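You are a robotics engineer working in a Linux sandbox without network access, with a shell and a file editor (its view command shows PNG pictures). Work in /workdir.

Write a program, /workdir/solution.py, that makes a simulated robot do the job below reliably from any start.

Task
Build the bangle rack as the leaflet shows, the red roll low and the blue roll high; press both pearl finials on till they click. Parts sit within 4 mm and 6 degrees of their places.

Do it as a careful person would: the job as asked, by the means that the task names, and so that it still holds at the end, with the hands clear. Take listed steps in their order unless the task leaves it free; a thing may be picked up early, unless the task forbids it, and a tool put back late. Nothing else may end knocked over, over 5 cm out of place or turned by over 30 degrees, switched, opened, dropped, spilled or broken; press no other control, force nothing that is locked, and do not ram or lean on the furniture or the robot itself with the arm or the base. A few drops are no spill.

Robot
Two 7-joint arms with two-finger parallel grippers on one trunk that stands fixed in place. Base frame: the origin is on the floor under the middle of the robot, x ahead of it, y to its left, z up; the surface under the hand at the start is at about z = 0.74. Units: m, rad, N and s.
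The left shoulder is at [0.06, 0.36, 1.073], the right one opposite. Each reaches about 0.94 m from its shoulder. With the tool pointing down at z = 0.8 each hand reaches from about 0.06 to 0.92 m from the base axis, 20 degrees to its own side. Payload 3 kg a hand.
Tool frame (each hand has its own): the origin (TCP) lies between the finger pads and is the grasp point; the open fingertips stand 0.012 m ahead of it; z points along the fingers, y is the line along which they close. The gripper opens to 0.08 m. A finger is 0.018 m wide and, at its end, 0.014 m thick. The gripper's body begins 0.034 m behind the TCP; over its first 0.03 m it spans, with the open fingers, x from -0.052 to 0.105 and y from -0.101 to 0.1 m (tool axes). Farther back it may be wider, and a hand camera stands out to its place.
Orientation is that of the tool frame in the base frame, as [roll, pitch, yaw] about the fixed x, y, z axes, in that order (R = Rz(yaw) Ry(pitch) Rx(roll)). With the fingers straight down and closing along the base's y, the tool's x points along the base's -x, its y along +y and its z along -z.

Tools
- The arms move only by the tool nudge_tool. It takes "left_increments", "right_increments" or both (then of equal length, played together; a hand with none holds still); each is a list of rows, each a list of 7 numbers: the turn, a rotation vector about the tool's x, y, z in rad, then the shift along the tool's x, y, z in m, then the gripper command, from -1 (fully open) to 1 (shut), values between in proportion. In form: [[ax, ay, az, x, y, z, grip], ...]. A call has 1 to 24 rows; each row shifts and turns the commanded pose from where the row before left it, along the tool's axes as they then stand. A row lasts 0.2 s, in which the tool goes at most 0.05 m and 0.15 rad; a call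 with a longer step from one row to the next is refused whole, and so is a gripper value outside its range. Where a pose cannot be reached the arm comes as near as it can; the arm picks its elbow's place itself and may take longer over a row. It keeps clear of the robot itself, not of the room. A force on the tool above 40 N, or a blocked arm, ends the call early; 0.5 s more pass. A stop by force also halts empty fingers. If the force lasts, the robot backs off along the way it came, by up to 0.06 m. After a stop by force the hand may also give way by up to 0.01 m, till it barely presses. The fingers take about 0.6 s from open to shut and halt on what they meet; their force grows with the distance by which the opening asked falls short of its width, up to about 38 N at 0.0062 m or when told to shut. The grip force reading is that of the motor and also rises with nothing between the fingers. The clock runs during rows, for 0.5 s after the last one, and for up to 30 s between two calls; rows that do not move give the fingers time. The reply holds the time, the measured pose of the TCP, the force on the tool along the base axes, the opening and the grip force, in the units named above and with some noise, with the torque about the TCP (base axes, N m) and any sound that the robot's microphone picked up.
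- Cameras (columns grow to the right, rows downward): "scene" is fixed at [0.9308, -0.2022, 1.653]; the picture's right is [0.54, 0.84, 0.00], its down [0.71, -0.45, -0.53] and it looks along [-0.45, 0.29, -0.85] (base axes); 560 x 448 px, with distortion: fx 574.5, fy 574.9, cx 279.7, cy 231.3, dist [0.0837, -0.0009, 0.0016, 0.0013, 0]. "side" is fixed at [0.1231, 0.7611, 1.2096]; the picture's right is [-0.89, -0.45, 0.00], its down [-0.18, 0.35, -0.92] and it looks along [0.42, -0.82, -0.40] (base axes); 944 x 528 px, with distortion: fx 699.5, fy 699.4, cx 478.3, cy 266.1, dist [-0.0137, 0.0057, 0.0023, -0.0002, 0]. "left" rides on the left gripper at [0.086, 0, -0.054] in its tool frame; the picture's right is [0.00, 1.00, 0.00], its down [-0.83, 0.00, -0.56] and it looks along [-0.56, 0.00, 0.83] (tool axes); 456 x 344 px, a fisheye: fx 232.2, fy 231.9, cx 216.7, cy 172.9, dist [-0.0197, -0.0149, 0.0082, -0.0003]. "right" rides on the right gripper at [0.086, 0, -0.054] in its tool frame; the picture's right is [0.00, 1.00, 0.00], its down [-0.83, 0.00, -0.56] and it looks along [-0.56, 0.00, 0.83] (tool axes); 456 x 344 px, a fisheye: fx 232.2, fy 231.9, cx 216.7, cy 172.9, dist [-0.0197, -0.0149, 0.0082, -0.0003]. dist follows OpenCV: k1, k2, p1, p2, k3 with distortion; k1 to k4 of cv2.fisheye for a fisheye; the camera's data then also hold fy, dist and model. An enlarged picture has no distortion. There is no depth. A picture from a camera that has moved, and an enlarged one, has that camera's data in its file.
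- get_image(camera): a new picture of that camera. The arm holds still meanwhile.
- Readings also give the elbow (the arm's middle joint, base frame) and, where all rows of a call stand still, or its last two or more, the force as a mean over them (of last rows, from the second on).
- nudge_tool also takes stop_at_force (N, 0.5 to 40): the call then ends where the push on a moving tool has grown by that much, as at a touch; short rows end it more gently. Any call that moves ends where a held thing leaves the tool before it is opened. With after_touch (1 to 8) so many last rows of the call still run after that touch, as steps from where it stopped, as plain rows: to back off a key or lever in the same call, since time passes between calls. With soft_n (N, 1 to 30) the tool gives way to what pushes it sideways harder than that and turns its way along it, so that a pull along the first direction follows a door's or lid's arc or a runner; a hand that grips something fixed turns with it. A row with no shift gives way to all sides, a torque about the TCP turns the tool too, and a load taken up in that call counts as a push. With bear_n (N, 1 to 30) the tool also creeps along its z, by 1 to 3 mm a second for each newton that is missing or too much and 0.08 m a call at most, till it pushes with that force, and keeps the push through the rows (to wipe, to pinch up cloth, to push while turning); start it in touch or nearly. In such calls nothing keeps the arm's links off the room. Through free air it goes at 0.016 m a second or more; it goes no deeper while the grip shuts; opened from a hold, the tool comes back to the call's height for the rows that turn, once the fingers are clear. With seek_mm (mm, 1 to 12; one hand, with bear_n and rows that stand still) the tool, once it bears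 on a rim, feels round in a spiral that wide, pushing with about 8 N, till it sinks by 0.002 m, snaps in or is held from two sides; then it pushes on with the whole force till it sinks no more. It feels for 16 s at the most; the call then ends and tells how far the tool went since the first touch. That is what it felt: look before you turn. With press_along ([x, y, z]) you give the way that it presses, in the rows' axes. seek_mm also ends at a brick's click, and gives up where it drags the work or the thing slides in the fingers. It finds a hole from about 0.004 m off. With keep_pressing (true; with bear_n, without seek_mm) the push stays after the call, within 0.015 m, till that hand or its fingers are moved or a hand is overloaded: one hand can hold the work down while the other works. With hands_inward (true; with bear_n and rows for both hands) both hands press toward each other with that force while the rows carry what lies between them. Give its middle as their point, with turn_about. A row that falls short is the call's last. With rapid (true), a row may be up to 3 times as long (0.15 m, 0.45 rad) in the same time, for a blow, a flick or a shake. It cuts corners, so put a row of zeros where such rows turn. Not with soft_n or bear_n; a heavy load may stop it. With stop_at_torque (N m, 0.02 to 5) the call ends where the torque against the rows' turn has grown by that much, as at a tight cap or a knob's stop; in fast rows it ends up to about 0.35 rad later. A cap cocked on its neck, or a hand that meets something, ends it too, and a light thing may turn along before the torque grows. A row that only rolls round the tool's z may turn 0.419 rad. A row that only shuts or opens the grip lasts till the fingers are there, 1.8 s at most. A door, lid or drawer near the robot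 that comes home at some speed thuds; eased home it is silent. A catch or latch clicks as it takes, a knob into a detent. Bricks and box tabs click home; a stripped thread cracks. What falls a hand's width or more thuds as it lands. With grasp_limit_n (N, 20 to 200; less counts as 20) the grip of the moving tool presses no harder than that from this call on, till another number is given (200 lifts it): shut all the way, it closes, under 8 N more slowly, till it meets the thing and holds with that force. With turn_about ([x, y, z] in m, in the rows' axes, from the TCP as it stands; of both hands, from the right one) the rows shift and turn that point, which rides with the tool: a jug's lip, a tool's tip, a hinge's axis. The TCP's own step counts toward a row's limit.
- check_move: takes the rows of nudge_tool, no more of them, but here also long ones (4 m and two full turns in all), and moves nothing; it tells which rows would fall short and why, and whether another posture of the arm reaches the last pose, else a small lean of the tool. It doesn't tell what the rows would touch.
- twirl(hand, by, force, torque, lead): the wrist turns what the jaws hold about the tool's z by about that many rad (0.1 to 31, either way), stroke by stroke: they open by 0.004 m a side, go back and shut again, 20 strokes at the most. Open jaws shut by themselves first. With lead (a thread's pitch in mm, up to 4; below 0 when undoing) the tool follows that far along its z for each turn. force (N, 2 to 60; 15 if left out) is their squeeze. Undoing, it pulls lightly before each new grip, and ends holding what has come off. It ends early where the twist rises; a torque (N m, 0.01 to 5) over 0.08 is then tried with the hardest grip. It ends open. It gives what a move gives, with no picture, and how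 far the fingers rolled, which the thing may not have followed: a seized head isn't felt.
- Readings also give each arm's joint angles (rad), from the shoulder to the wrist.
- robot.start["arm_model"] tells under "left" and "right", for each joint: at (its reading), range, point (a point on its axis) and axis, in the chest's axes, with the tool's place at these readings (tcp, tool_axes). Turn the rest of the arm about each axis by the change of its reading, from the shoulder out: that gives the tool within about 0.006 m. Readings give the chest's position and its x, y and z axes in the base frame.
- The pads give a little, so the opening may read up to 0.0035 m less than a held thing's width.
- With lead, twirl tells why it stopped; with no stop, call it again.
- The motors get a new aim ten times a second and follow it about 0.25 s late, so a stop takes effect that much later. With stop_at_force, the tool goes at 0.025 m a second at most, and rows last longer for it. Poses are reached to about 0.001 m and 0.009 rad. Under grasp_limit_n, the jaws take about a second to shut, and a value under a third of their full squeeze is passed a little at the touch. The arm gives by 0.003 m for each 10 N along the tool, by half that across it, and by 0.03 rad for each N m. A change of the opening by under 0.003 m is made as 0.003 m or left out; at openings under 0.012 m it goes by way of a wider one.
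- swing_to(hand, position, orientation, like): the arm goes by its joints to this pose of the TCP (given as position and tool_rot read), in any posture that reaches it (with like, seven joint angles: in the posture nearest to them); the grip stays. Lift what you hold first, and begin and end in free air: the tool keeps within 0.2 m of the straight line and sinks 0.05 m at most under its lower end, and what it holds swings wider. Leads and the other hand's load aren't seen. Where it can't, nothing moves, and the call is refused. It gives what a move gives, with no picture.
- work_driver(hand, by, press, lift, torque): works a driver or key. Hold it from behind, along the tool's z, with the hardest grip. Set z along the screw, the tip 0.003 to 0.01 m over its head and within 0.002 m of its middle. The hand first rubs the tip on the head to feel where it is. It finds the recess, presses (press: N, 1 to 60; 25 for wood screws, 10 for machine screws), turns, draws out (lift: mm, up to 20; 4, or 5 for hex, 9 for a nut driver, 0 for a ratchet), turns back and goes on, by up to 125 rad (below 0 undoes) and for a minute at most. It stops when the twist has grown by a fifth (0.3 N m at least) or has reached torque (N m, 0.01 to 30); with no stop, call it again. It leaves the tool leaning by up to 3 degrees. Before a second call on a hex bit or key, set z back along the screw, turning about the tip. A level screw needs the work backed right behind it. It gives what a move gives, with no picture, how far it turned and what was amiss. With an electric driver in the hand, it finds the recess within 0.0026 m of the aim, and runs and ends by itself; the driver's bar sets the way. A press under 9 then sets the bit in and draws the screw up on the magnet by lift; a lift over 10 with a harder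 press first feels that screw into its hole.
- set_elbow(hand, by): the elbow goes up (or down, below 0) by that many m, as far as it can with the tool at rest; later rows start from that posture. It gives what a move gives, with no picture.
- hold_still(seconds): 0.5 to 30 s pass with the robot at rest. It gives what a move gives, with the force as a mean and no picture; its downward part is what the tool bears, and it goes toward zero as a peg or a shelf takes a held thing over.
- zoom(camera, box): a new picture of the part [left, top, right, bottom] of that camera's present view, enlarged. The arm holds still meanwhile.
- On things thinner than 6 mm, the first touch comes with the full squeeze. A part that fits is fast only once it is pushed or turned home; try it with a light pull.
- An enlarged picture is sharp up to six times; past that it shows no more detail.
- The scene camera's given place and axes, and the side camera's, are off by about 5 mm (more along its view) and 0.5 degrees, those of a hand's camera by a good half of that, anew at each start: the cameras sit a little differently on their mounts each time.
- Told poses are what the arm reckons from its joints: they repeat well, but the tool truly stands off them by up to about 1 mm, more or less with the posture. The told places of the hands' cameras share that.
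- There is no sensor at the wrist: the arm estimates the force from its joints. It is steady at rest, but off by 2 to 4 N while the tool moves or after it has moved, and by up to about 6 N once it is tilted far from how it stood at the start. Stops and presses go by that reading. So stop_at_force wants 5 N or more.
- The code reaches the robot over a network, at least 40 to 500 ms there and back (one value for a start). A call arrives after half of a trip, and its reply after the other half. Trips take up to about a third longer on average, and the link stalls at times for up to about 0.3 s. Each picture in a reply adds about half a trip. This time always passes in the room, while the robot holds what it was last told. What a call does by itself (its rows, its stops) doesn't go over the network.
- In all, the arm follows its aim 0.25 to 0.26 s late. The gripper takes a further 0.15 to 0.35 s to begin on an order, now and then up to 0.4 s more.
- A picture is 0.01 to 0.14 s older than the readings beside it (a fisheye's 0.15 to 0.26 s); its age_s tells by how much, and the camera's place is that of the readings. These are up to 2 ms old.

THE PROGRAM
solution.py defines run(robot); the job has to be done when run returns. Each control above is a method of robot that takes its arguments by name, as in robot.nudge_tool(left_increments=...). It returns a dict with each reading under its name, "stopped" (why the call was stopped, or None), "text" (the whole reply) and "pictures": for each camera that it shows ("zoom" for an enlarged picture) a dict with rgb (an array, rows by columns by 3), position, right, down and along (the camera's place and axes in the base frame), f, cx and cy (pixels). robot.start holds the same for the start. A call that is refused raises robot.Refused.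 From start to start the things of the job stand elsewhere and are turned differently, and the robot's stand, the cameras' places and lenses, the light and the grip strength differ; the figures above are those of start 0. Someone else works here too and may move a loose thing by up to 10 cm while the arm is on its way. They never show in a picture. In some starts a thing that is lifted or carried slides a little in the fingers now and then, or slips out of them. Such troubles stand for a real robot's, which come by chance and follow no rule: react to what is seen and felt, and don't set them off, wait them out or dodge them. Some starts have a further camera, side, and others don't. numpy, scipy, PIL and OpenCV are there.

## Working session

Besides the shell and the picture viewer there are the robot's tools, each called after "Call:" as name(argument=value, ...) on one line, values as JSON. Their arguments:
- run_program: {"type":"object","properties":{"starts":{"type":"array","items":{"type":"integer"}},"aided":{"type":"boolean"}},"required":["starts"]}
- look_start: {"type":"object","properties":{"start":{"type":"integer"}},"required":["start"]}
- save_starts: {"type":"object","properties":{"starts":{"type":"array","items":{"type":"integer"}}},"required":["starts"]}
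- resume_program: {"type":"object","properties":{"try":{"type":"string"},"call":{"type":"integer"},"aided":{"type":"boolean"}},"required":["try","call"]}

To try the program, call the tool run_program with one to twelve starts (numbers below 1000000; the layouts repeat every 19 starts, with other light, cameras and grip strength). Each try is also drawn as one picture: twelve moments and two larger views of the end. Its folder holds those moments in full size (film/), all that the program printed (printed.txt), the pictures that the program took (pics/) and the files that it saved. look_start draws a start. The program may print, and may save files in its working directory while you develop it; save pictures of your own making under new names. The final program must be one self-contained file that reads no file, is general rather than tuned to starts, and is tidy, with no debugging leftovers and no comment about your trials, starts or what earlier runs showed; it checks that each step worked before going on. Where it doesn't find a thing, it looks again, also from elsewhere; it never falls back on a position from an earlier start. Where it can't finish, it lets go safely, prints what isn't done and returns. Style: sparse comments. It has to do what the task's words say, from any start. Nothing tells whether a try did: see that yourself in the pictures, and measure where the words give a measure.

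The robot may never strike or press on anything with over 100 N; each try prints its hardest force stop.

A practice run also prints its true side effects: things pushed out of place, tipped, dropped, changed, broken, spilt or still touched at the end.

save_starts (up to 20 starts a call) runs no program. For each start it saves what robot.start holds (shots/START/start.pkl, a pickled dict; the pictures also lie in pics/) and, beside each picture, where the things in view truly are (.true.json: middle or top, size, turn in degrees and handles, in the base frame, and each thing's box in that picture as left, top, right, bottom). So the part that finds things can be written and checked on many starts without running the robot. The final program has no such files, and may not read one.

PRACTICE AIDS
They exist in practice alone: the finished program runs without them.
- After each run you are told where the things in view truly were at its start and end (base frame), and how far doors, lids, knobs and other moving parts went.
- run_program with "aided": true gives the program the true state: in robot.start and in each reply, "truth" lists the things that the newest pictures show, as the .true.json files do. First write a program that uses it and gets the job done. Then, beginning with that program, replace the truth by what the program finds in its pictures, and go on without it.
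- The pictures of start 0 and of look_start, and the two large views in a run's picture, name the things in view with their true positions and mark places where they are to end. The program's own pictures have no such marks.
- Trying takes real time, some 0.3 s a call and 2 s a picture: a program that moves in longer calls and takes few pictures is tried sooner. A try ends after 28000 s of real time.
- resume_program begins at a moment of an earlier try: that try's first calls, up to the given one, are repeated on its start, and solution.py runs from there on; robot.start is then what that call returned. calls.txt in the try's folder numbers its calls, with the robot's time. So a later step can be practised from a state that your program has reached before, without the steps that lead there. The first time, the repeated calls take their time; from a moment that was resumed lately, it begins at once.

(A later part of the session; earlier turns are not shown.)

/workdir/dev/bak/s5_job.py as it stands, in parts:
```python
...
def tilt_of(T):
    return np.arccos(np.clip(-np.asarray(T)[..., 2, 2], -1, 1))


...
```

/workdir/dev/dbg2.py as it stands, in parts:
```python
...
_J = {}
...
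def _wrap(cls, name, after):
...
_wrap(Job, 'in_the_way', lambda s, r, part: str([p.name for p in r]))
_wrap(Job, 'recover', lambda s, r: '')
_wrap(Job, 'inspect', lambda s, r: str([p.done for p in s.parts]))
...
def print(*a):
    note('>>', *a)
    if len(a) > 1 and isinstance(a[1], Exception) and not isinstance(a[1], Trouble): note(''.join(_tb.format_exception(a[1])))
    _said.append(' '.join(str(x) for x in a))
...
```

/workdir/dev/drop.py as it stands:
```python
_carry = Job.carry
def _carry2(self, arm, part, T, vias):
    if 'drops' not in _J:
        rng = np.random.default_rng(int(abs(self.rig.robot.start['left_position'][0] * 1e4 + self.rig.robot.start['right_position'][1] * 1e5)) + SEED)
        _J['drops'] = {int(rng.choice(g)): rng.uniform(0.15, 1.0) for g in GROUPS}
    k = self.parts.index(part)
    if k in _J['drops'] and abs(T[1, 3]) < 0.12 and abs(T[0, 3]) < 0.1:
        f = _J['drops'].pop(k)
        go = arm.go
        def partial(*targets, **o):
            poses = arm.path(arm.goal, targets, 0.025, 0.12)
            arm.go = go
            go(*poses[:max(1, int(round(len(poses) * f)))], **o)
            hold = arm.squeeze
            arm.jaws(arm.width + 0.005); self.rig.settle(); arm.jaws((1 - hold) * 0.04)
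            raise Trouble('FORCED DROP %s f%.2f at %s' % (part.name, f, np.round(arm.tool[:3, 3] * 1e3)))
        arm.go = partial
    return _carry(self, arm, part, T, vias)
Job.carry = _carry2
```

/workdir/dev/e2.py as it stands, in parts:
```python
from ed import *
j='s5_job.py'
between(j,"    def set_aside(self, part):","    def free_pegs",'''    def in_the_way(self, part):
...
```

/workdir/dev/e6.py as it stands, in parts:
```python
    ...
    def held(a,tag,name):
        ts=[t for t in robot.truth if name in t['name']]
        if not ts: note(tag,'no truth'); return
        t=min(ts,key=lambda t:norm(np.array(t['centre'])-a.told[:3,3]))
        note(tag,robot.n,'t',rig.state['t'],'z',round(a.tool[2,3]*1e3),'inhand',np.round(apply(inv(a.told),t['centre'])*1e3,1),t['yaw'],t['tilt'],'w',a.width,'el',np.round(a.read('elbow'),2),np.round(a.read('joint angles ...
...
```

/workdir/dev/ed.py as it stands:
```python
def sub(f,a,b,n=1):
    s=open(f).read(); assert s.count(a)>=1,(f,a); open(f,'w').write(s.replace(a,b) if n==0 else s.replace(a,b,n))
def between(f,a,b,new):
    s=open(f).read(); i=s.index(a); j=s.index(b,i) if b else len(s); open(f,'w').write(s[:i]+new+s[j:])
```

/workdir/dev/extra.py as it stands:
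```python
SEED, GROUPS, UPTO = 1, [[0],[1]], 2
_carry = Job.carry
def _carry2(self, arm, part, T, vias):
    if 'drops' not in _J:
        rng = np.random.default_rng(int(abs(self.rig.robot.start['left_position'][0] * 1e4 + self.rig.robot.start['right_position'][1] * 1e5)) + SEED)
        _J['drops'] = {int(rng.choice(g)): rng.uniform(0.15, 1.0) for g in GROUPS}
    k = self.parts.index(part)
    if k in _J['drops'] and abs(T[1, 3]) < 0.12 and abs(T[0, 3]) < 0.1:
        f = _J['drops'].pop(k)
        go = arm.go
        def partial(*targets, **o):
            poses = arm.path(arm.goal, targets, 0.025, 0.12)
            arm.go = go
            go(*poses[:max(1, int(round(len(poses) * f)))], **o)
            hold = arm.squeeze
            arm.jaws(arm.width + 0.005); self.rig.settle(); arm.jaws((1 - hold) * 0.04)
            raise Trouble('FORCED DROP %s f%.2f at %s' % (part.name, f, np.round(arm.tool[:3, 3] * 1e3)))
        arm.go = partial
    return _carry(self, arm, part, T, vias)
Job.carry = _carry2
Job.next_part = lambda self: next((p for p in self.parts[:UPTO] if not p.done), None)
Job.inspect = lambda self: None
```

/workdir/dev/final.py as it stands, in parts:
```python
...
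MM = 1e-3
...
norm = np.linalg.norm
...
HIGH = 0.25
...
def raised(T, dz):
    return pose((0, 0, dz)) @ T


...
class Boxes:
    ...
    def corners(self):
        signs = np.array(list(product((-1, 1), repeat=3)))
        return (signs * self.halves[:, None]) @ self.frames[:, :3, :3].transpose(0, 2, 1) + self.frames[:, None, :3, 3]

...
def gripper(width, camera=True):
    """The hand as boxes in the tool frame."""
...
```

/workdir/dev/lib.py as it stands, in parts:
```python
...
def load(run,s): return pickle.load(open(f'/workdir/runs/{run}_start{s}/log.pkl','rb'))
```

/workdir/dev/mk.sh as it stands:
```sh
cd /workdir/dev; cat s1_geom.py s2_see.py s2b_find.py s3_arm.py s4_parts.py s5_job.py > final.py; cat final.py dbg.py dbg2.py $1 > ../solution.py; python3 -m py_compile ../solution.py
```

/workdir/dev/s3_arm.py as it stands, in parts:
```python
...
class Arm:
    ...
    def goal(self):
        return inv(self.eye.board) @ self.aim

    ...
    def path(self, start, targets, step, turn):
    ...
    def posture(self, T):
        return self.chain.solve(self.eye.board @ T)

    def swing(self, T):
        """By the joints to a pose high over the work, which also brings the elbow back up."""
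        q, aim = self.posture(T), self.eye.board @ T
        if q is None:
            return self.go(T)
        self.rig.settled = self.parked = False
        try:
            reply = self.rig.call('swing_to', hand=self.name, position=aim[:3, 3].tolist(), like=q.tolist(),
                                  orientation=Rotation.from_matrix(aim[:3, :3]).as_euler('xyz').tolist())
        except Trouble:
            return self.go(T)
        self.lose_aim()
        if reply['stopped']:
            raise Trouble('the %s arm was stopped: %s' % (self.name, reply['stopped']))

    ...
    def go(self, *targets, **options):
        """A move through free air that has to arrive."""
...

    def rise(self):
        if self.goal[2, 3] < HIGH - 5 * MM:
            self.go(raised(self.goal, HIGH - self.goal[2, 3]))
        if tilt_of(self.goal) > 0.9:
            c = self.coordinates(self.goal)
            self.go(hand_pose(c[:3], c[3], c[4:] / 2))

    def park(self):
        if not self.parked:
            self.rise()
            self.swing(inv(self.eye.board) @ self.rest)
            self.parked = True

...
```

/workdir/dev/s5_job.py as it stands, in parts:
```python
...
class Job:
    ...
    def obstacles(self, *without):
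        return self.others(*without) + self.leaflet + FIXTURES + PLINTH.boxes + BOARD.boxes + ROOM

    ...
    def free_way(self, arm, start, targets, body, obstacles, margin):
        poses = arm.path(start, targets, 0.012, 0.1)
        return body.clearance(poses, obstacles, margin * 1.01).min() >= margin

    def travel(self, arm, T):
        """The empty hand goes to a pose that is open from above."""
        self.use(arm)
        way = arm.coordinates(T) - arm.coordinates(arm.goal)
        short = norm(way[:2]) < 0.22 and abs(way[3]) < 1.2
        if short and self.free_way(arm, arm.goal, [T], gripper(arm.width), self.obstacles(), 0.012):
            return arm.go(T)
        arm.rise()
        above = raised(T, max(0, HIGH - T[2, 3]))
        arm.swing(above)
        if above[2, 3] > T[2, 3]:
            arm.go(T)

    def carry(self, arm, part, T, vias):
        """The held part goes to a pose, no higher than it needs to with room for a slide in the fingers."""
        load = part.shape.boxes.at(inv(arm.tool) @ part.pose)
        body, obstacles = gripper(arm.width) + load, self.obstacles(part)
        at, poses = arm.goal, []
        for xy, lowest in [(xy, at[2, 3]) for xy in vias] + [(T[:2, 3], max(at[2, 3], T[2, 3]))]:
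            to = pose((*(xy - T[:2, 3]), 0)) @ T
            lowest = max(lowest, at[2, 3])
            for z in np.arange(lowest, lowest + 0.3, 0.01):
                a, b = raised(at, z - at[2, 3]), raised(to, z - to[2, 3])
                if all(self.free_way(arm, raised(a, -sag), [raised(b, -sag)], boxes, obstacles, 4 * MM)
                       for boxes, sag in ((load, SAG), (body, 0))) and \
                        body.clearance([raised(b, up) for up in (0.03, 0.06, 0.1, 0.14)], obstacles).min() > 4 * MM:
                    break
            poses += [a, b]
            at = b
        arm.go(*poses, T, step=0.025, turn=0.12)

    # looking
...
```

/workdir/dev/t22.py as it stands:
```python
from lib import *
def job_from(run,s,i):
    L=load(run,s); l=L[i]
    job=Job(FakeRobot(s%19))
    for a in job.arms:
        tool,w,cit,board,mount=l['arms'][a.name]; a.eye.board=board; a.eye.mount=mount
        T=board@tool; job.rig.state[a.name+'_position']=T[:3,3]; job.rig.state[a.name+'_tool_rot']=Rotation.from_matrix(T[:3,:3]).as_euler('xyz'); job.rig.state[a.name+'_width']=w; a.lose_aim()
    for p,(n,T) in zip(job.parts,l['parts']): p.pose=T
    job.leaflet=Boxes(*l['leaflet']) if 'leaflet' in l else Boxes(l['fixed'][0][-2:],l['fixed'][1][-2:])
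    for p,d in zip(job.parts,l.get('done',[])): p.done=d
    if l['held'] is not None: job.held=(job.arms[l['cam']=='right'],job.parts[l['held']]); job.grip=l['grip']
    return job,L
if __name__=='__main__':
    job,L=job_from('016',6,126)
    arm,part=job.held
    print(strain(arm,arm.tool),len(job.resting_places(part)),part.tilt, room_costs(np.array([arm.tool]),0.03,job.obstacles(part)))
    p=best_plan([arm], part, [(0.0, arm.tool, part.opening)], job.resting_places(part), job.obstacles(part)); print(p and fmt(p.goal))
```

Call:
run_program(starts=[1,3,6,8,9,10,12,13,15,16,18,5], aided=true)

```text
start 1: the program ran to its end; ended at 345 s after 210 calls; force stops 0; side effects: none; picture: runs/023_start1/film.png
truly, at the start (base frame, m): rack end middle [0.583, 0.19, 0.822], turned -90.0 degrees; rack end middle [0.573, -0.11, 0.822], turned 90.0 degrees; tie rail middle [0.428, 0.04, 0.766], turned -90.0 degrees; bangle roll middle [0.523, 0.307, 0.767], turned 7.0 degrees; bangle roll middle [0.528, -0.17, 0.767], turned -13.0 degrees; pearl finial middle [0.664, 0.236, 0.76], turned -129.0 degrees; pearl finial middle [0.36, 0.125, 0.749], turned 56.0 degrees; bangle rack leaflet middle [0.804, 0.103, 0.873], turned -88.0 degrees; rack plinth middle [0.538, 0.04, 0.763], turned -90.0 degrees; grey work board middle [0.538, 0.04, 0.755], turned -90.0 degrees
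truly, at the end (base frame, m): rack end middle [0.543, 0.115, 0.826], turned -90.0 degrees; rack end middle [0.543, -0.035, 0.826], turned -90.0 degrees; tie rail middle [0.428, 0.04, 0.766], turned -90.0 degrees; bangle roll middle [0.522, 0.316, 0.767], turned 6.0 degrees; bangle roll middle [0.53, -0.163, 0.767], turned -13.0 degrees; pearl finial middle [0.664, 0.236, 0.76], turned -129.0 degrees; pearl finial middle [0.36, 0.125, 0.749], turned 56.0 degrees
trouble: FORCED DROP left end f0.24 at [ 67. 149. 155.] | trouble: FORCED DROP right end f0.98 at [ 27. -75. 157.] | not done: tie rail, red roll, blue roll, finial, finial

start 3: the program ran to its end; ended at 446 s after 296 calls; force stops 0; side effects: none; picture: runs/023_start3/film.png
truly, at the start (base frame, m): rack end middle [0.583, 0.09, 0.822], turned -90.0 degrees; rack end middle [0.573, -0.21, 0.822], turned 90.0 degrees; tie rail middle [0.428, -0.06, 0.766], turned -90.0 degrees; bangle roll middle [0.443, 0.2, 0.767], turned -123.0 degrees; bangle roll middle [0.558, -0.295, 0.77], turned 0.0 degrees; pearl finial middle [0.421, 0.07, 0.76], turned -61.0 degrees; pearl finial middle [0.542, -0.338, 0.76], turned -60.0 degrees; rack plinth middle [0.538, -0.06, 0.763], turned -90.0 degrees; grey work board middle [0.538, -0.06, 0.755], turned -90.0 degrees
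truly, at the end (base frame, m): rack end middle [0.543, 0.015, 0.826], turned -90.0 degrees; rack end middle [0.543, -0.135, 0.826], turned -90.0 degrees; tie rail middle [0.428, -0.06, 0.766], turned -90.0 degrees; bangle roll middle [0.445, 0.199, 0.767], turned -123.0 degrees; bangle roll middle [0.558, -0.295, 0.77], turned 0.0 degrees; pearl finial middle [0.421, 0.07, 0.76], turned -61.0 degrees; pearl finial middle [0.542, -0.338, 0.76], turned -60.0 degrees
trouble: FORCED DROP left end f0.27 at [ 57. 131. 154.] | trouble: FORCED DROP right end f0.96 at [ 27. -75. 156.] | not done: tie rail, red roll, blue roll, finial, finial

start 6: the program ran to its end; ended at 554 s after 343 calls; force stops 0; side effects: none; picture: runs/023_start6/film.png
truly, at the start (base frame, m): rack end middle [0.633, 0.19, 0.822], turned -90.0 degrees; rack end middle [0.623, -0.11, 0.822], turned 90.0 degrees; tie rail middle [0.478, 0.04, 0.766], turned -90.0 degrees; bangle roll middle [0.509, 0.25, 0.767], turned 97.0 degrees; bangle roll middle [0.614, -0.235, 0.767], turned -105.0 degrees; pearl finial middle [0.459, 0.278, 0.76], turned 4.0 degrees; pearl finial middle [0.424, -0.215, 0.748], turned 51.0 degrees; rack plinth middle [0.588, 0.04, 0.763], turned -90.0 degrees; grey work board middle [0.588, 0.04, 0.755], turned -90.0 degrees; bangle rack leaflet middle [0.877, -0.069, 0.873], turned -101.0 degrees
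truly, at the end (base frame, m): rack end middle [0.593, 0.116, 0.826], turned -90.0 degrees; rack end middle [0.593, -0.034, 0.826], turned -90.0 degrees; tie rail middle [0.478, 0.04, 0.766], turned -90.0 degrees; bangle roll middle [0.516, 0.251, 0.767], turned 97.0 degrees; bangle roll middle [0.588, -0.29, 0.755], turned -180.0 degrees; pearl finial middle [0.459, 0.278, 0.76], turned 4.0 degrees; pearl finial middle [0.424, -0.215, 0.748], turned 51.0 degrees
trouble: FORCED DROP left end f0.91 at [ 27.  75. 156.] | trouble: FORCED DROP right end f0.75 at [ 24. -91. 156.] | trouble: the right hand was stopped: stopped in row 7 (right hand): th | not done: tie rail, red roll, blue roll, finial, finial

start 8: the program ran to its end; ended at 272 s after 174 calls; force stops 0; side effects: none; picture: runs/023_start8/film.png
truly, at the start (base frame, m): rack end middle [0.683, 0.09, 0.822], turned -90.0 degrees; rack end middle [0.673, -0.21, 0.822], turned 90.0 degrees; tie rail middle [0.528, -0.06, 0.766], turned -90.0 degrees; bangle roll middle [0.517, 0.37, 0.755], turned -153.0 degrees; bangle roll middle [0.523, -0.324, 0.767], turned 76.0 degrees; pearl finial middle [0.5, -0.044, 0.76], turned 39.0 degrees; pearl finial middle [0.765, -0.252, 0.76], turned 128.0 degrees; rack plinth middle [0.638, -0.06, 0.763], turned -90.0 degrees; grey work board middle [0.638, -0.06, 0.755], turned -90.0 degrees
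truly, at the end (base frame, m): rack end middle [0.643, 0.015, 0.826], turned -90.0 degrees; rack end middle [0.643, -0.135, 0.826], turned -89.0 degrees; tie rail middle [0.528, -0.06, 0.766], turned -90.0 degrees; bangle roll middle [0.517, 0.37, 0.755], turned -153.0 degrees; bangle roll middle [0.526, -0.325, 0.767], turned 76.0 degrees; pearl finial middle [0.5, -0.044, 0.76], turned 39.0 degrees; pearl finial middle [0.765, -0.252, 0.76], turned 128.0 degrees
trouble: FORCED DROP left end f0.90 at [ 27.  75. 156.] | trouble: FORCED DROP right end f0.96 at [ 27. -75. 155.] | not done: tie rail, red roll, blue roll, finial, finial

start 9: the program ran to its end; ended at 363 s after 252 calls; force stops 0; side effects: none; picture: runs/023_start9/film.png
truly, at the start (base frame, m): rack end middle [0.583, 0.19, 0.822], turned -90.0 degrees; rack end middle [0.573, -0.11, 0.822], turned 90.0 degrees; tie rail middle [0.428, 0.04, 0.766], turned -90.0 degrees; bangle roll middle [0.626, 0.418, 0.755], turned -61.0 degrees; bangle roll middle [0.649, 0.036, 0.767], turned -88.0 degrees; pearl finial middle [0.407, -0.092, 0.76], turned -139.0 degrees; pearl finial middle [0.531, -0.177, 0.76], turned 15.0 degrees; rack plinth middle [0.538, 0.04, 0.763], turned -90.0 degrees; grey work board middle [0.538, 0.04, 0.755], turned -90.0 degrees; bangle rack leaflet middle [0.826, 0.091, 0.873], turned -97.0 degrees
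truly, at the end (base frame, m): rack end middle [0.542, 0.115, 0.826], turned -90.0 degrees; rack end middle [0.543, -0.035, 0.826], turned -90.0 degrees; tie rail middle [0.428, 0.04, 0.766], turned -90.0 degrees; bangle roll middle [0.626, 0.418, 0.755], turned -61.0 degrees; bangle roll middle [0.649, 0.036, 0.767], turned -88.0 degrees; pearl finial middle [0.407, -0.092, 0.76], turned -138.0 degrees; pearl finial middle [0.531, -0.177, 0.76], turned 15.0 degrees
trouble: FORCED DROP left end f0.83 at [ 27.  75. 155.] | trouble: FORCED DROP right end f0.50 at [  20. -112.  156.] | not done: tie rail, red roll, blue roll, finial, finial

start 10: the program ran to its end; ended at 447 s after 251 calls; force stops 0; side effects: none; picture: runs/023_start10/film.png
truly, at the start (base frame, m): rack end middle [0.633, 0.09, 0.822], turned -90.0 degrees; rack end middle [0.623, -0.21, 0.822], turned 90.0 degrees; tie rail middle [0.478, -0.06, 0.766], turned -90.0 degrees; bangle roll middle [0.596, 0.193, 0.767], turned 137.0 degrees; bangle roll middle [0.519, -0.309, 0.767], turned -25.0 degrees; pearl finial middle [0.449, 0.133, 0.76], turned 142.0 degrees; pearl finial middle [0.463, -0.182, 0.76], turned 50.0 degrees; rack plinth middle [0.588, -0.06, 0.763], turned -90.0 degrees; grey work board middle [0.588, -0.06, 0.755], turned -90.0 degrees; bangle rack leaflet middle [0.897, -0.072, 0.873], turned -88.0 degrees
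truly, at the end (base frame, m): rack end middle [0.593, 0.015, 0.826], turned -90.0 degrees; rack end middle [0.593, -0.135, 0.826], turned -90.0 degrees; tie rail middle [0.478, -0.06, 0.766], turned -90.0 degrees; bangle roll middle [0.597, 0.194, 0.767], turned 137.0 degrees; bangle roll middle [0.519, -0.308, 0.767], turned -26.0 degrees; pearl finial middle [0.449, 0.133, 0.76], turned 142.0 degrees; pearl finial middle [0.463, -0.182, 0.76], turned 50.0 degrees
trouble: FORCED DROP left end f0.18 at [ 68. 150. 152.] | trouble: FORCED DROP right end f0.57 at [  20. -108.  156.] | not done: tie rail, red roll, blue roll, finial, finial

start 12: the program ran to its end; ended at 394 s after 252 calls; force stops 0; side effects: none; picture: runs/023_start12/film.png
truly, at the start (base frame, m): rack end middle [0.483, 0.19, 0.822], turned -90.0 degrees; rack end middle [0.473, -0.11, 0.822], turned 90.0 degrees; tie rail middle [0.328, 0.04, 0.766], turned -90.0 degrees; bangle roll middle [0.476, 0.242, 0.767], turned -175.0 degrees; bangle roll middle [0.485, -0.149, 0.767], turned 169.0 degrees; pearl finial middle [0.541, 0.077, 0.76], turned 31.0 degrees; pearl finial middle [0.244, -0.124, 0.748], turned 98.0 degrees; bangle rack leaflet middle [0.714, -0.011, 0.873], turned -84.0 degrees; rack plinth middle [0.438, 0.04, 0.763], turned -90.0 degrees; grey work board middle [0.438, 0.04, 0.755], turned -90.0 degrees
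truly, at the end (base frame, m): rack end middle [0.443, 0.115, 0.826], turned -90.0 degrees; rack end middle [0.443, -0.035, 0.826], turned -90.0 degrees; tie rail middle [0.328, 0.04, 0.766], turned -90.0 degrees; bangle roll middle [0.476, 0.239, 0.767], turned -175.0 degrees; bangle roll middle [0.485, -0.149, 0.767], turned 169.0 degrees; pearl finial middle [0.49, 0.428, 0.748], turned 38.0 degrees; pearl finial middle [0.244, -0.124, 0.748], turned 98.0 degrees
trouble: FORCED DROP left end f0.38 at [ 58. 131. 156.] | trouble: FORCED DROP right end f0.99 at [ 22. -75. 174.] | not done: tie rail, red roll, blue roll, finial, finial

start 13: the program ran to its end; ended at 442 s after 300 calls; force stops 0; side effects: none; picture: runs/023_start13/film.png
truly, at the start (base frame, m): rack end middle [0.633, 0.09, 0.822], turned -90.0 degrees; rack end middle [0.623, -0.21, 0.822], turned 90.0 degrees; tie rail middle [0.478, -0.06, 0.766], turned -90.0 degrees; bangle roll middle [0.573, 0.136, 0.767], turned 167.0 degrees; bangle roll middle [0.532, -0.26, 0.767], turned -169.0 degrees; pearl finial middle [0.706, -0.032, 0.76], turned 39.0 degrees; pearl finial middle [0.655, -0.337, 0.76], turned 154.0 degrees; rack plinth middle [0.588, -0.06, 0.763], turned -90.0 degrees; grey work board middle [0.588, -0.06, 0.755], turned -90.0 degrees; bangle rack leaflet middle [0.9, -0.121, 0.873], turned -86.0 degrees
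truly, at the end (base frame, m): rack end middle [0.593, 0.015, 0.826], turned -90.0 degrees; rack end middle [0.593, -0.135, 0.826], turned -90.0 degrees; tie rail middle [0.478, -0.06, 0.766], turned -90.0 degrees; bangle roll middle [0.573, 0.136, 0.767], turned 167.0 degrees; bangle roll middle [0.534, -0.27, 0.767], turned -170.0 degrees; pearl finial middle [0.706, -0.032, 0.76], turned 39.0 degrees; pearl finial middle [0.655, -0.337, 0.76], turned 154.0 degrees
trouble: FORCED DROP left end f0.97 at [ 26.  75. 145.] | trouble: FORCED DROP right end f0.65 at [  20. -100.  181.] | trouble: the right hand was stopped: stopped in row 8 (right hand): th | not done: tie rail, red roll, blue roll, finial, finial

start 15: the program ran to its end; ended at 332 s after 181 calls; force stops 0; side effects: none; picture: runs/023_start15/film.png
truly, at the start (base frame, m): rack end middle [0.683, 0.09, 0.822], turned -90.0 degrees; rack end middle [0.673, -0.21, 0.822], turned 90.0 degrees; tie rail middle [0.528, -0.06, 0.766], turned -90.0 degrees; bangle roll middle [0.59, 0.145, 0.767], turned -12.0 degrees; bangle roll middle [0.572, -0.333, 0.767], turned 87.0 degrees; pearl finial middle [0.72, 0.261, 0.748], turned 47.0 degrees; pearl finial middle [0.748, -0.161, 0.76], turned 60.0 degrees; rack plinth middle [0.638, -0.06, 0.763], turned -90.0 degrees; grey work board middle [0.638, -0.06, 0.755], turned -90.0 degrees
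truly, at the end (base frame, m): rack end middle [0.632, 0.024, 0.844], turned 95.0 degrees; rack end middle [0.673, -0.21, 0.822], turned 90.0 degrees; tie rail middle [0.528, -0.06, 0.766], turned -90.0 degrees; bangle roll middle [0.591, 0.148, 0.767], turned -12.0 degrees; bangle roll middle [0.575, -0.333, 0.767], turned 87.0 degrees; pearl finial middle [0.72, 0.261, 0.748], turned 47.0 degrees; pearl finial middle [0.748, -0.161, 0.76], turned 60.0 degrees
rouble: FORCED DROP left end f0.40 at [ 57. 131. 156.] | trouble: the left hand does not reach its aim | trouble: the left hand does not reach its aim | trouble: the left hand does not reach its aim | trouble: the left hand does not reach its aim | trouble: the left hand does not reach its aim | stopped: gave up after 6 tries | not done: left end, right end, tie rail, red roll, blue roll, finial,

start 16: the program ran to its end; ended at 533 s after 350 calls; force stops 1, the hardest at 40 N; side effects: none; picture: runs/023_start16/film.png
truly, at the start (base frame, m): rack end middle [0.583, 0.19, 0.822], turned -90.0 degrees; rack end middle [0.573, -0.11, 0.822], turned 90.0 degrees; tie rail middle [0.428, 0.04, 0.766], turned -90.0 degrees; bangle roll middle [0.568, 0.267, 0.771], turned -169.0 degrees; bangle roll middle [0.466, -0.229, 0.767], turned 160.0 degrees; pearl finial middle [0.546, 0.331, 0.748], turned -104.0 degrees; pearl finial middle [0.605, 0.164, 0.76], turned -94.0 degrees; rack plinth middle [0.538, 0.04, 0.763], turned -90.0 degrees; grey work board middle [0.538, 0.04, 0.755], turned -90.0 degrees; bangle rack leaflet middle [0.84, 0.095, 0.873], turned -93.0 degrees
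truly, at the end (base frame, m): rack end middle [0.543, 0.115, 0.826], turned -90.0 degrees; rack end middle [0.543, -0.035, 0.826], turned -90.0 degrees; tie rail middle [0.428, 0.04, 0.766], turned -90.0 degrees; bangle roll middle [0.568, 0.267, 0.771], turned -169.0 degrees; bangle roll middle [0.466, -0.229, 0.767], turned 160.0 degrees; pearl finial middle [0.546, 0.331, 0.748], turned -104.0 degrees; pearl finial middle [0.605, 0.164, 0.76], turned -94.0 degrees
trouble: FORCED DROP left end f0.50 at [ 46. 112. 156.] | trouble: FORCED DROP right end f0.88 at [ 26. -81. 156.] | trouble: the right hand was stopped: stopped in row 5 (right hand): th | not done: tie rail, red roll, blue roll, finial, finial

start 18: the program ran to its end; ended at 404 s after 275 calls; force stops 0; side effects: none; picture: runs/023_start18/film.png
truly, at the start (base frame, m): rack end middle [0.533, 0.19, 0.822], turned -90.0 degrees; rack end middle [0.523, -0.11, 0.822], turned 90.0 degrees; tie rail middle [0.378, 0.04, 0.766], turned -90.0 degrees; bangle roll middle [0.421, 0.317, 0.767], turned -5.0 degrees; bangle roll middle [0.382, -0.181, 0.767], turned 115.0 degrees; pearl finial middle [0.653, 0.193, 0.748], turned 116.0 degrees; pearl finial middle [0.424, 0.226, 0.76], turned 80.0 degrees; bangle rack leaflet middle [0.759, -0.032, 0.873], turned -89.0 degrees; rack plinth middle [0.488, 0.04, 0.763], turned -90.0 degrees; grey work board middle [0.488, 0.04, 0.755], turned -90.0 degrees
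truly, at the end (base frame, m): rack end middle [0.493, 0.115, 0.826], turned -90.0 degrees; rack end middle [0.493, -0.035, 0.826], turned -90.0 degrees; tie rail middle [0.378, 0.04, 0.766], turned -90.0 degrees; bangle roll middle [0.421, 0.317, 0.767], turned -5.0 degrees; bangle roll middle [0.382, -0.181, 0.767], turned 115.0 degrees; pearl finial middle [0.653, 0.193, 0.748], turned 116.0 degrees; pearl finial middle [0.424, 0.226, 0.76], turned 80.0 degrees
trouble: FORCED DROP left end f0.53 at [ 48. 113. 156.] | trouble: FORCED DROP right end f0.65 at [ 23. -99. 157.] | not done: tie rail, red roll, blue roll, finial, finial

start 5: the program ran to its end; ended at 419 s after 295 calls; force stops 0; side effects: none; picture: runs/023_start5/film.png
truly, at the start (base frame, m): rack end middle [0.533, 0.14, 0.822], turned -90.0 degrees; rack end middle [0.523, -0.16, 0.822], turned 90.0 degrees; tie rail middle [0.378, -0.01, 0.766], turned -90.0 degrees; bangle roll middle [0.508, 0.225, 0.77], turned 0.0 degrees; bangle roll middle [0.48, -0.302, 0.765], turned -104.0 degrees; pearl finial middle [0.489, 0.171, 0.76], turned -12.0 degrees; pearl finial middle [0.602, -0.062, 0.76], turned -116.0 degrees; bangle rack leaflet middle [0.779, -0.084, 0.873], turned -80.0 degrees; rack plinth middle [0.488, -0.01, 0.763], turned -90.0 degrees; grey work board middle [0.488, -0.01, 0.755], turned -90.0 degrees
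truly, at the end (base frame, m): rack end middle [0.493, 0.065, 0.826], turned -90.0 degrees; rack end middle [0.493, -0.085, 0.826], turned -90.0 degrees; tie rail middle [0.378, -0.01, 0.766], turned -90.0 degrees; bangle roll middle [0.508, 0.225, 0.77], turned 0.0 degrees; bangle roll middle [0.529, -0.314, 0.764], turned -104.0 degrees; pearl finial middle [0.489, 0.171, 0.76], turned -12.0 degrees; pearl finial middle [0.393, -0.239, 0.76], turned -113.0 degrees
trouble: FORCED DROP left end f0.52 at [ 47. 112. 157.] | trouble: FORCED DROP right end f0.30 at [  17. -128.  154.] | not done: tie rail, red roll, blue roll, finial, finial
```

```bash
cd /workdir/dev; for s in 6 13 16; do echo "== $s"; grep -B7 -A4 ">> trouble: the right hand was stopped" ../runs/023_start$s/notes.txt | cut -c1-230; done; echo == 15; grep -A22 "FORCED" ../runs/023_start15/notes.txt | cut -c1-260
```

```text
== 6
#227 t366 spot True right end L47 sh 1.00 est [  36.2 -177.9   19.2] err [ 1.2 -0.9 -0.8] yaw 90.0 tilt 101 cpu3.8
#235 t381 study True right end L49 sh 0.99 est [  35.8 -176.9   20.4] err [0.8 0.1 0.4] yaw 90.0 tilt 101 off 208.0
#235 take right end right c4.52 hand [  90.2 -219.    23.    -1.3    0.1    0.4] w0.072 to [  40. -150.] t0
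#241 t393 confirm right end L50 sh 0.99 est [  36.1 -177.    19.5] err [ 1.1 -0.  -0.5] yaw 90.0 tilt 101
#243 t398 touch False tool [  90.5 -218.8   22. ] F [ 2.  -0.1  0.9]
#247 t402 check_hold right end L51 sh 0.95 est [  35.7 -176.6   49.4] err [ 0.7  0.4 -0.6] yaw 89.0 tilt 101 tool [  90.1 -218.8   51.9] F [ 0.5 -1.2 -2.1] w 0.0493 grip [119.1 -45.1  41.4]
   #249 nudge_tool ['the right forearm leant on something, up to 123 N', 'hardest press of base, trunk or arm so far: 62 N', 'stopped in row 7 (right hand): the arm was blocked (forearm on something outside); the commanded pose is
>> trouble: the right hand was stopped: stopped in row 7 (right hand): the arm was blocked (forearm on something outside); the commanded pose is now the measured one
   #250 nudge_tool ['hardest press of base, trunk or arm so far: 62 N']
   #251 hold_still ['hardest press of base, trunk or arm so far: 62 N']
ELBOW right [0.27, -0.5941, 1.161] [-1.087, 1.201, 1.216, 2.304, -1.274, 0.033, -0.258]
#252 t413 check_hold right end L52 sh 0.89 est [  47.  -189.8  139.3] err [-0.  -0.8 -1.7] yaw 66.0 tilt 17 tool [  11.9 -168.6  194.7] F [ 1.  -1.7  0.5] w 0.0493 grip [119.1 -44.9  41.5]
== 13
#180 t256 spot True right end L38 sh 0.93 est [  44.5 -178.7   28.4] err [-0.5 -1.7  1.4] yaw -180.0 tilt 95 cpu3.7
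#189 t271 study True right end L40 sh 0.98 est [  45.1 -178.    28. ] err [ 0.1 -1.   1. ] yaw -180.0 tilt 95 off 203.0
#189 take right end right c4.10 hand [ 105.2 -209.3   21.2   -1.1   -0.2    0.3] w0.072 to [  0. -75.] t0
#195 t281 confirm right end L41 sh 0.95 est [  45.3 -177.9   27.8] err [ 0.3 -0.9  0.8] yaw -180.0 tilt 95
#197 t285 touch False tool [ 105.4 -209.    21.4] F [ 1.2 -1.9  0.2]
#201 t289 check_hold right end L42 sh 0.83 est [  45.3 -177.7   57.4] err [ 0.3 -0.7  0.4] yaw -180.0 tilt 94 tool [ 105.2 -209.    50.8] F [ 1.7 -1.6 -1.9] w 0.0496 grip [120.2 -45.7  34.6] cpu2.5
   #203 nudge_tool ['the right forearm leant on something, up to 58 N', 'hardest press of base, trunk or arm so far: 33 N', 'stopped in row 8 (right hand): the arm was blocked (forearm on something outside); the commanded pose is 
>> trouble: the right hand was stopped: stopped in row 8 (right hand): the arm was blocked (forearm on something outside); the commanded pose is now the measured one
   #204 nudge_tool ['hardest press of base, trunk or arm so far: 33 N']
   #205 hold_still ['hardest press of base, trunk or arm so far: 33 N']
ELBOW right [0.226, -0.6251, 1.166] [-1.272, 1.225, 1.388, 2.543, -0.216, 0.082, -1.349]
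#206 t305 check_hold right end L43 sh 0.92 est [  9.3 -94.6 149.5] err [ 0.3 -0.6  0.5] yaw 76.0 tilt 3 tool [-30.5 -86.6 209.9] F [ 1.1 -4.8 -1.1] w 0.0493 grip [121.2 -44.5  50.7] cpu2.2
== 16
#198 t298 spot True right end L42 sh 0.75 est [  90.4 -129.3   19.4] err [-0.6 -1.3 -0.6] yaw 180.0 tilt 101 cpu3.7
#207 t315 study True right end L44 sh 1.00 est [  90.  -129.2   20.2] err [-1.  -1.2  0.2] yaw 180.0 tilt 101 off 200.4
#207 take right end right c9.31 hand [ 51.5 -82.9  41.2   2.2   0.2  -0.2] w0.072 to [  38. -325.] t90
#211 t320 confirm right end L45 sh 0.95 est [  90.5 -128.9   19.6] err [-0.5 -0.9 -0.4] yaw 180.0 tilt 101
#213 t324 touch False tool [ 52.4 -82.4  40.6] F [ 1.6 -1.2  0.3]
#217 t328 check_hold right end L46 sh 0.95 est [  90.5 -128.9   50.1] err [-0.5 -0.9  0.1] yaw 179.0 tilt 101 tool [ 52.4 -82.5  71.2] F [ 1.7 -2.7 -0.9] w 0.0492 grip [-7.6  0.2  8.5]
   #218 nudge_tool ['stopped in row 5 (right hand): the held thing left the tool; the commanded pose is now the measured one']
>> trouble: the right hand was stopped: stopped in row 5 (right hand): the held thing left the tool; the commanded pose is now the measured one
#220 t333 recover 
#227 t342 spot True right end L48 sh 0.82 est [  81.7 -158.3   19.6] err [-0.3 -0.3 -1.4] yaw 171.0 tilt 101 cpu3.6
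#236 t359 study True right end L50 sh 0.97 est [  81.9 -158.6   21.8] err [-0.1 -0.6  0.8] yaw 171.0 tilt 101 off 210.3
#236 take right end right c9.17 hand [  42.  -113.5   43.1    2.3    0.2   -0.2] w0.072 to [  38. -325.] t90
== 15
>> trouble: FORCED DROP left end f0.40 at [ 57. 131. 156.]
#113 t218 recover 
#120 t226 spot True left end L26 sh 0.83 est [ 37.1 176.6  29.4] err [-0.9 -0.4  0.4] yaw 0.0 tilt 90 cpu3.6
#129 t245 study True left end L28 sh 0.94 est [ 37.3 177.5  29.5] err [-0.7  0.5  0.5] yaw 0.0 tilt 90 off 208.1
#129 take left end left c4.45 hand [ 76.1 233.4  25.9   1.6   0.2   0.2] w0.072 to [ 0. 75.] t0
#135 t257 confirm left end L29 sh 1.00 est [ 37.6 177.7  29.4] err [-0.4  0.7  0.4] yaw 0.0 tilt 90
#137 t262 touch False tool [ 76.9 232.6  24.8] F [0.6 0.1 0.8]
#141 t266 check_hold left end L30 sh 0.97 est [ 37.9 177.6  59.4] err [-1.1  0.6  0.4] yaw 0.0 tilt 90 tool [ 77.  232.7  55.2] F [0.  1.3 0.8] w 0.0493 grip [120.   45.4  34.5]
   #143 nudge_tool ['left hand out of reach, approached as far as the arm can: row 11 (row 11: joint 5, 6 at its end (1 is at the shoulder); short by 0.004 m and 0.105 rad)']
   #145 nudge_tool ['left hand out of reach, approached as far as the arm can: row 1 (row 1: joint 5, 6 at its end (1 is at the shoulder); short by 0.009 m and 0.105 rad)']
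   #147 nudge_tool ['left hand out of reach, approached as far as the arm can: row 1 (row 1: joint 5, 6 at its end (1 is at the shoulder); short by 0.008 m and 0.087 rad)']
>> trouble: the left hand does not reach its aim
#151 t285 check_hold left end L31 sh 0.92 est [ -6.3  81.3 139.8] err [-0.3  0.3 -0.2] yaw 95.0 tilt 2 tool [-46.6  80.  194.3] F [0.8 0.3 0.5] w 0.0493 grip [120.   45.3  34.7]
#153 t292 touch True tool [-46.6  80.3 147. ] F [0.  0.8 2.3]
   #156 nudge_tool ['left hand out of reach, approached as far as the arm can: row 1 (row 1: joint 5, 6 at its end (1 is at the shoulder); short by 0.002 m and 0.07 rad)']
   #158 nudge_tool ['left hand out of reach, approached as far as the arm can: row 1 (row 1: joint 5, 6 at its end (1 is at the shoulder); short by 0.002 m and 0.052 rad)']
   #160 nudge_tool ['left hand out of reach, approached as far as the arm can: row 1 (row 1: joint 5, 6 at its end (1 is at the shoulder); short by 0.002 m and 0.07 rad)']
>> trouble: the left hand does not reach its aim
   #162 nudge_tool ['left hand out of reach, approached as far as the arm can: row 1 (row 1: joint 5, 6 at its end (1 is at the shoulder); short by 0.002 m and 0.07 rad)']
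   #164 nudge_tool ['left hand out of reach, approached as far as the arm can: row 1 (row 1: joint 5, 6 at its end (1 is at the shoulder); short by 0.002 m and 0.087 rad)']
   #166 nudge_tool ['left hand out of reach, approached as far as the arm can: row 1 (row 1: joint 5, 6 at its end (1 is at the shoulder); short by 0.002 m and 0.087 rad)']
>> trouble: the left hand does not reach its aim
   #168 nudge_tool ['left hand out of reach, approached as far as the arm can: row 1 (row 1: joint 5, 6 at its end (1 is at the shoulder); short by 0.001 m and 0.087 rad)']
```

```bash
cd /workdir/runs; grep -l "leant on" */notes.txt; echo; for f in 01[5-9]*/notes.txt 02*/notes.txt; do n=$(grep -c ELBOW $f); [ $n -gt 0 ] && echo "$f $n $(grep ELBOW $f | awk '{gsub(/[\[\],]/,""); v=($4<0?-$4:$4); if(v>m){m=v;l=$0}} END{print l}')"; done; echo; grep -h -o "out of reach[^(]*(row [0-9]*: [a-z]* [0-9, ]*[a-z ]*" 01[5-9]*/notes.txt 02*/notes.txt | sed 's/row [0-9]*//g' | sort | uniq -c; grep -c "out of reach" 01[5-9]*/notes.txt 02*/notes.txt | grep -v ":0"; grep -A60 "FORCED DROP right" 023_start16/notes.txt | grep -B6 -A3 "40 N\|hardest" | cut -c1-250 | head -30
```

```text
010_start0/notes.txt
010_start114/notes.txt
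010_start133/notes.txt
010_start171/notes.txt
010_start209/notes.txt
010_start228/notes.txt
010_start247/notes.txt
010_start266/notes.txt
010_start76/notes.txt
010_start95/notes.txt
011_start152/notes.txt
011_start171/notes.txt
011_start190/notes.txt
021_start12/notes.txt
023_start13/notes.txt
023_start6/notes.txt

017_start18/notes.txt 1 ELBOW left 0.209 0.5718 1.272 -1.183 0.719 0.777 2.473 -0.33 0.126 -1.264
023_start13/notes.txt 1 ELBOW right 0.226 -0.6251 1.166 -1.272 1.225 1.388 2.543 -0.216 0.082 -1.349
023_start6/notes.txt 1 ELBOW right 0.27 -0.5941 1.161 -1.087 1.201 1.216 2.304 -1.274 0.033 -0.258

     15 out of reach, approached as far as the arm can:  (: joint 5, 6 at its end 
     21 out of reach, approached as far as the arm can:  (: the arm is stretched
      3 out of reach, approached as far as the arm can:  (: the arm would meet the other arm
016_start4/notes.txt:3
021_start14/notes.txt:21
023_start15/notes.txt:15
#242 t367 confirm right end L51 sh 0.98 est [  82.1 -158.3   20.4] err [ 0.1 -0.3 -0.6] yaw 171.0 tilt 101
#244 t371 touch False tool [  41.9 -113.    41.5] F [-0.2 -0.5  1.8]
#248 t375 check_hold right end L52 sh 0.94 est [  81.9 -157.9   50.4] err [-0.1 -0.9  0.4] yaw 171.0 tilt 101 tool [  41.8 -112.7   71.5] F [ 0.5 -2.  -1.7] w 0.0492 grip [-7.2  0.2  8.3]
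#249 t378 bring [  37.8 -325.3   -8. ] [1532.  410.  410.]
#251 t380 check_hold right end L53 sh 0.90 est [  78.2 -383.7   30.3] err [-0.8 -0.7  0.3] yaw -143.0 tilt 90 tool [  42.2 -331.5   38.7] F [ 1.5 -0.9 -1.4] w 0.0492 grip [-7.3  0.2  8.3]
#253 t385 touch False tool [  42.4 -331.     0.3] F [-0.1 -0.2  4.7]
   #254 nudge_tool ['stopped in row 1 (right hand): the force on the tool passed its limit at 40 N (the readings are from after the stop); the commanded pose is now the measured one']
#266 t402 study True right end L55 sh 0.91 est [  77.9 -383.8   -7.3] err [-1.1 -0.8  0.7] yaw -161.0 tilt 90 off 398.2
#266 take right end right c4.27 hand [ 139.8 -411.7    4.4   -1.1   -0.     0.5] w0.072 to [  40. -150.] t0
#272 t414 confirm right end L56 sh 0.94 est [  78.3 -384.2   -8.2] err [-0.7 -1.2 -0.2] yaw -161.0 tilt 90
```

```bash
cd /workdir/dev; python3 - <<'E'
from ed import *
sub('s3_arm.py','''    def swing(self, T):''','''    def easy_way(self, targets):
        """Whether the wrist can follow these poses without the elbow having to swing out."""
        poses = self.path(self.goal, targets, 0.1, 0.2)
        if tilt_of(poses).max() < 0.3:
            return True
        joints = [self.posture(T) for T in poses]
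        return all(q is not None and q[5] > 0.2 for q in joints) and np.abs(np.diff(joints, axis=0)).max(initial=0) < 0.7

    def swing(self, T):''')
between('s3_arm.py','    def rise(self):','    def park(self):','''    def rise(self, height=HIGH):
        height = max(height, HIGH + 0.06 * (tilt_of(self.goal) > 0.9))
        if self.goal[2, 3] < height - 5 * MM:
            self.go(raised(self.goal, height - self.goal[2, 3]))

    def swing_over(self, T, height=HIGH):
        self.rise(height)
        above = raised(T, max(0, max(height, HIGH + 0.06 * (tilt_of(T) > 0.9)) - T[2, 3]))
        self.swing(above)
        if above[2, 3] > T[2, 3]:
            self.go(T)

''')
between('s5_job.py',"        short = norm(way[:2]) < 0.22","    def carry(","""        short = norm(way[:2]) < 0.22 and abs(way[3]) < 1.2 and arm.easy_way([T])
        if short and self.free_way(arm, arm.goal, [T], gripper(arm.width), self.obstacles(), 0.012):
            arm.go(T)
        else:
            arm.swing_over(T)

""")
sub('s5_job.py',"""        arm.go(*poses, T, step=0.025, turn=0.12)
""","""        if arm.easy_way(poses + [T]):
            arm.go(*poses, T, step=0.025, turn=0.12)
        else:
            arm.swing_over(T, HIGH + 0.5 * norm(load.corners(), axis=2).max())
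""")
sub('dbg2.py',"_wrap(Job, 'recover'","_wrap(Arm, 'easy_way', lambda s, r, *a: None if r else 'False held %s' % bool(_J['job'].held))\n_wrap(Job, 'recover'")
E
cat > t47.py <<'E'
# easy_way on the logged carries
from t22 import *
for run,s,i,j in (('023',6,51,52),('023',13,42,43),('023',15,30,31),('023',3,None,None),('023',18,None,None),('023',5,None,None),('017',18,None,None),('017',6,None,None),('017',11,None,None)):
    L=load(run,s); out=[]
    for i in ([i] if i else range(20,len(L)-1)):
        a,b=L[i],L[i+1]
        if a['held'] is None or b['held'] is None or norm(a['arms'][a['cam']][0]-b['arms'][a['cam']][0])<0.1: continue
        job,_=job_from(run,s,i); arm=job.held[0]; T=b['arms'][arm.name][0]
        z=max(T[2,3],arm.goal[2,3]); tg=[raised(arm.goal,z-arm.goal[2,3]),raised(T,z-T[2,3]),T]
        J=[arm.posture(P) for P in arm.path(arm.goal,tg,0.1,0.2)]
        out.append('%d:%s t%.1f>%.1f %s q5 %.2f'%(i,job.held[1].name[:6],tilt_of(arm.goal),tilt_of(T),'ok' if arm.easy_way(tg) else 'SWING',min([9]+[q[5] for q in J if q is not None])))
    print(run,s,' | '.join(o for o in out if 't0.0>0.0' not in o and 't0.2>0.2' not in o))
E
python3 t47.py; grep -B6 ELBOW ../runs/017_start18/notes.txt | cut -c1-200
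```

```text
023 6 51:right  t0.4>1.0 SWING q5 -0.29
023 13 42:right  t0.4>1.2 SWING q5 -0.20
023 15 30:left e t0.3>1.3 SWING q5 -0.45
023 3 34:left e t0.2>0.0 ok q5 0.42 | 39:left e t0.7>0.9 SWING q5 0.08
023 18 46:right  t0.2>0.3 ok q5 0.47 | 51:right  t0.7>0.9 ok q5 0.38
023 5 37:left e t0.5>1.1 ok q5 0.57
017 18 52:red ro t0.0>0.5 ok q5 0.32 | 77:finial t0.3>0.2 ok q5 0.14 | 82:finial t0.4>0.7 ok q5 0.33 | 89:finial t0.7>0.4 SWING q5 0.16
017 6 51:red ro t0.0>0.4 ok q5 0.30 | 84:finial t0.4>0.3 ok q5 0.36 | 90:finial t0.0>0.3 ok q5 0.34 | 96:finial t0.2>0.1 ok q5 0.32 | 102:finial t0.2>0.1 ok q5 0.31 | 108:finial t0.2>0.1 ok q5 0.33 | 114:finial t0.0>0.3 ok q5 0.34 | 120:finial t0.0>0.3 ok q5 0.35 | 126:finial t0.0>0.3 ok q5 0.35 | 132:finial t0.0>0.3 ok q5 0.35 | 138:finial t0.2>0.1 ok q5 0.33 | 144:finial t0.2>0.1 ok q5 0.33 | 150:finial t0.2>0.1 ok q5 0.31 | 156:finial t0.2>0.1 ok q5 0.38 | 165:finial t0.2>0.5 ok q5 0.48 | 172:finial t0.4>0.8 ok q5 0.48
#418 t601 study_finial True finial L87 sh 0.94 est [ 50.4 390.8  -2.6] err [ 0.4 -1.2  1.4] yaw -172.0 tilt 80 hole 78.0
#418 take finial left c1.32 hand [ 51.5 396.6   3.9   1.4   0.    0.7] w0.034 to [ 50. 390.] t11
#422 t607 confirm finial L88 sh 0.94 est [ 50.2 390.9  -2.6] err [ 0.2 -1.1  1.4] yaw -172.0 tilt 80
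#424 t611 touch False tool [ 51.  396.9   3.7] F [-2.8  2.7 -1.2]
#428 t614 check_hold finial L89 sh 0.73 est [ 49.5 391.   26.1] err [ 0.5 -1.  -1.9] yaw -174.0 tilt 81 tool [ 50.7 396.7  33.6] F [-2.1  5.1 -1.8] w 0.0161 grip [-0.7  0.1  9.5]
#430 t621 bring [ 50.  390.   -4.2] [ 201. -116. 2087.]
ELBOW left [0.209, 0.5718, 1.272] [-1.183, 0.719, 0.777, 2.473, -0.33, 0.126, -1.264]Traceback (most recent call last):
  File "/workdir/dev/t47.py", line 4, in <module>
    L=load(run,s); out=[]
  File "/workdir/dev/lib.py", line 28, in load
    def load(run,s): return pickle.load(open(f'/workdir/runs/{run}_start{s}/log.pkl','rb'))
                                        ~~~~^^^^^^^^^^^^^^^^^^^^^^^^^^^^^^^^^^^^^^^^^^^^^^
FileNotFoundError: [Errno 2] No such file or directory: '/workdir/runs/017_start11/log.pkl'
```

```bash
cd /workdir/dev; (echo "SEED, GROUPS = 2, [[0,1,2,2],[3,4],[5,6]]"; cat drop.py) > extra.py; sh mk.sh extra.py
```

```text
(no output)
```

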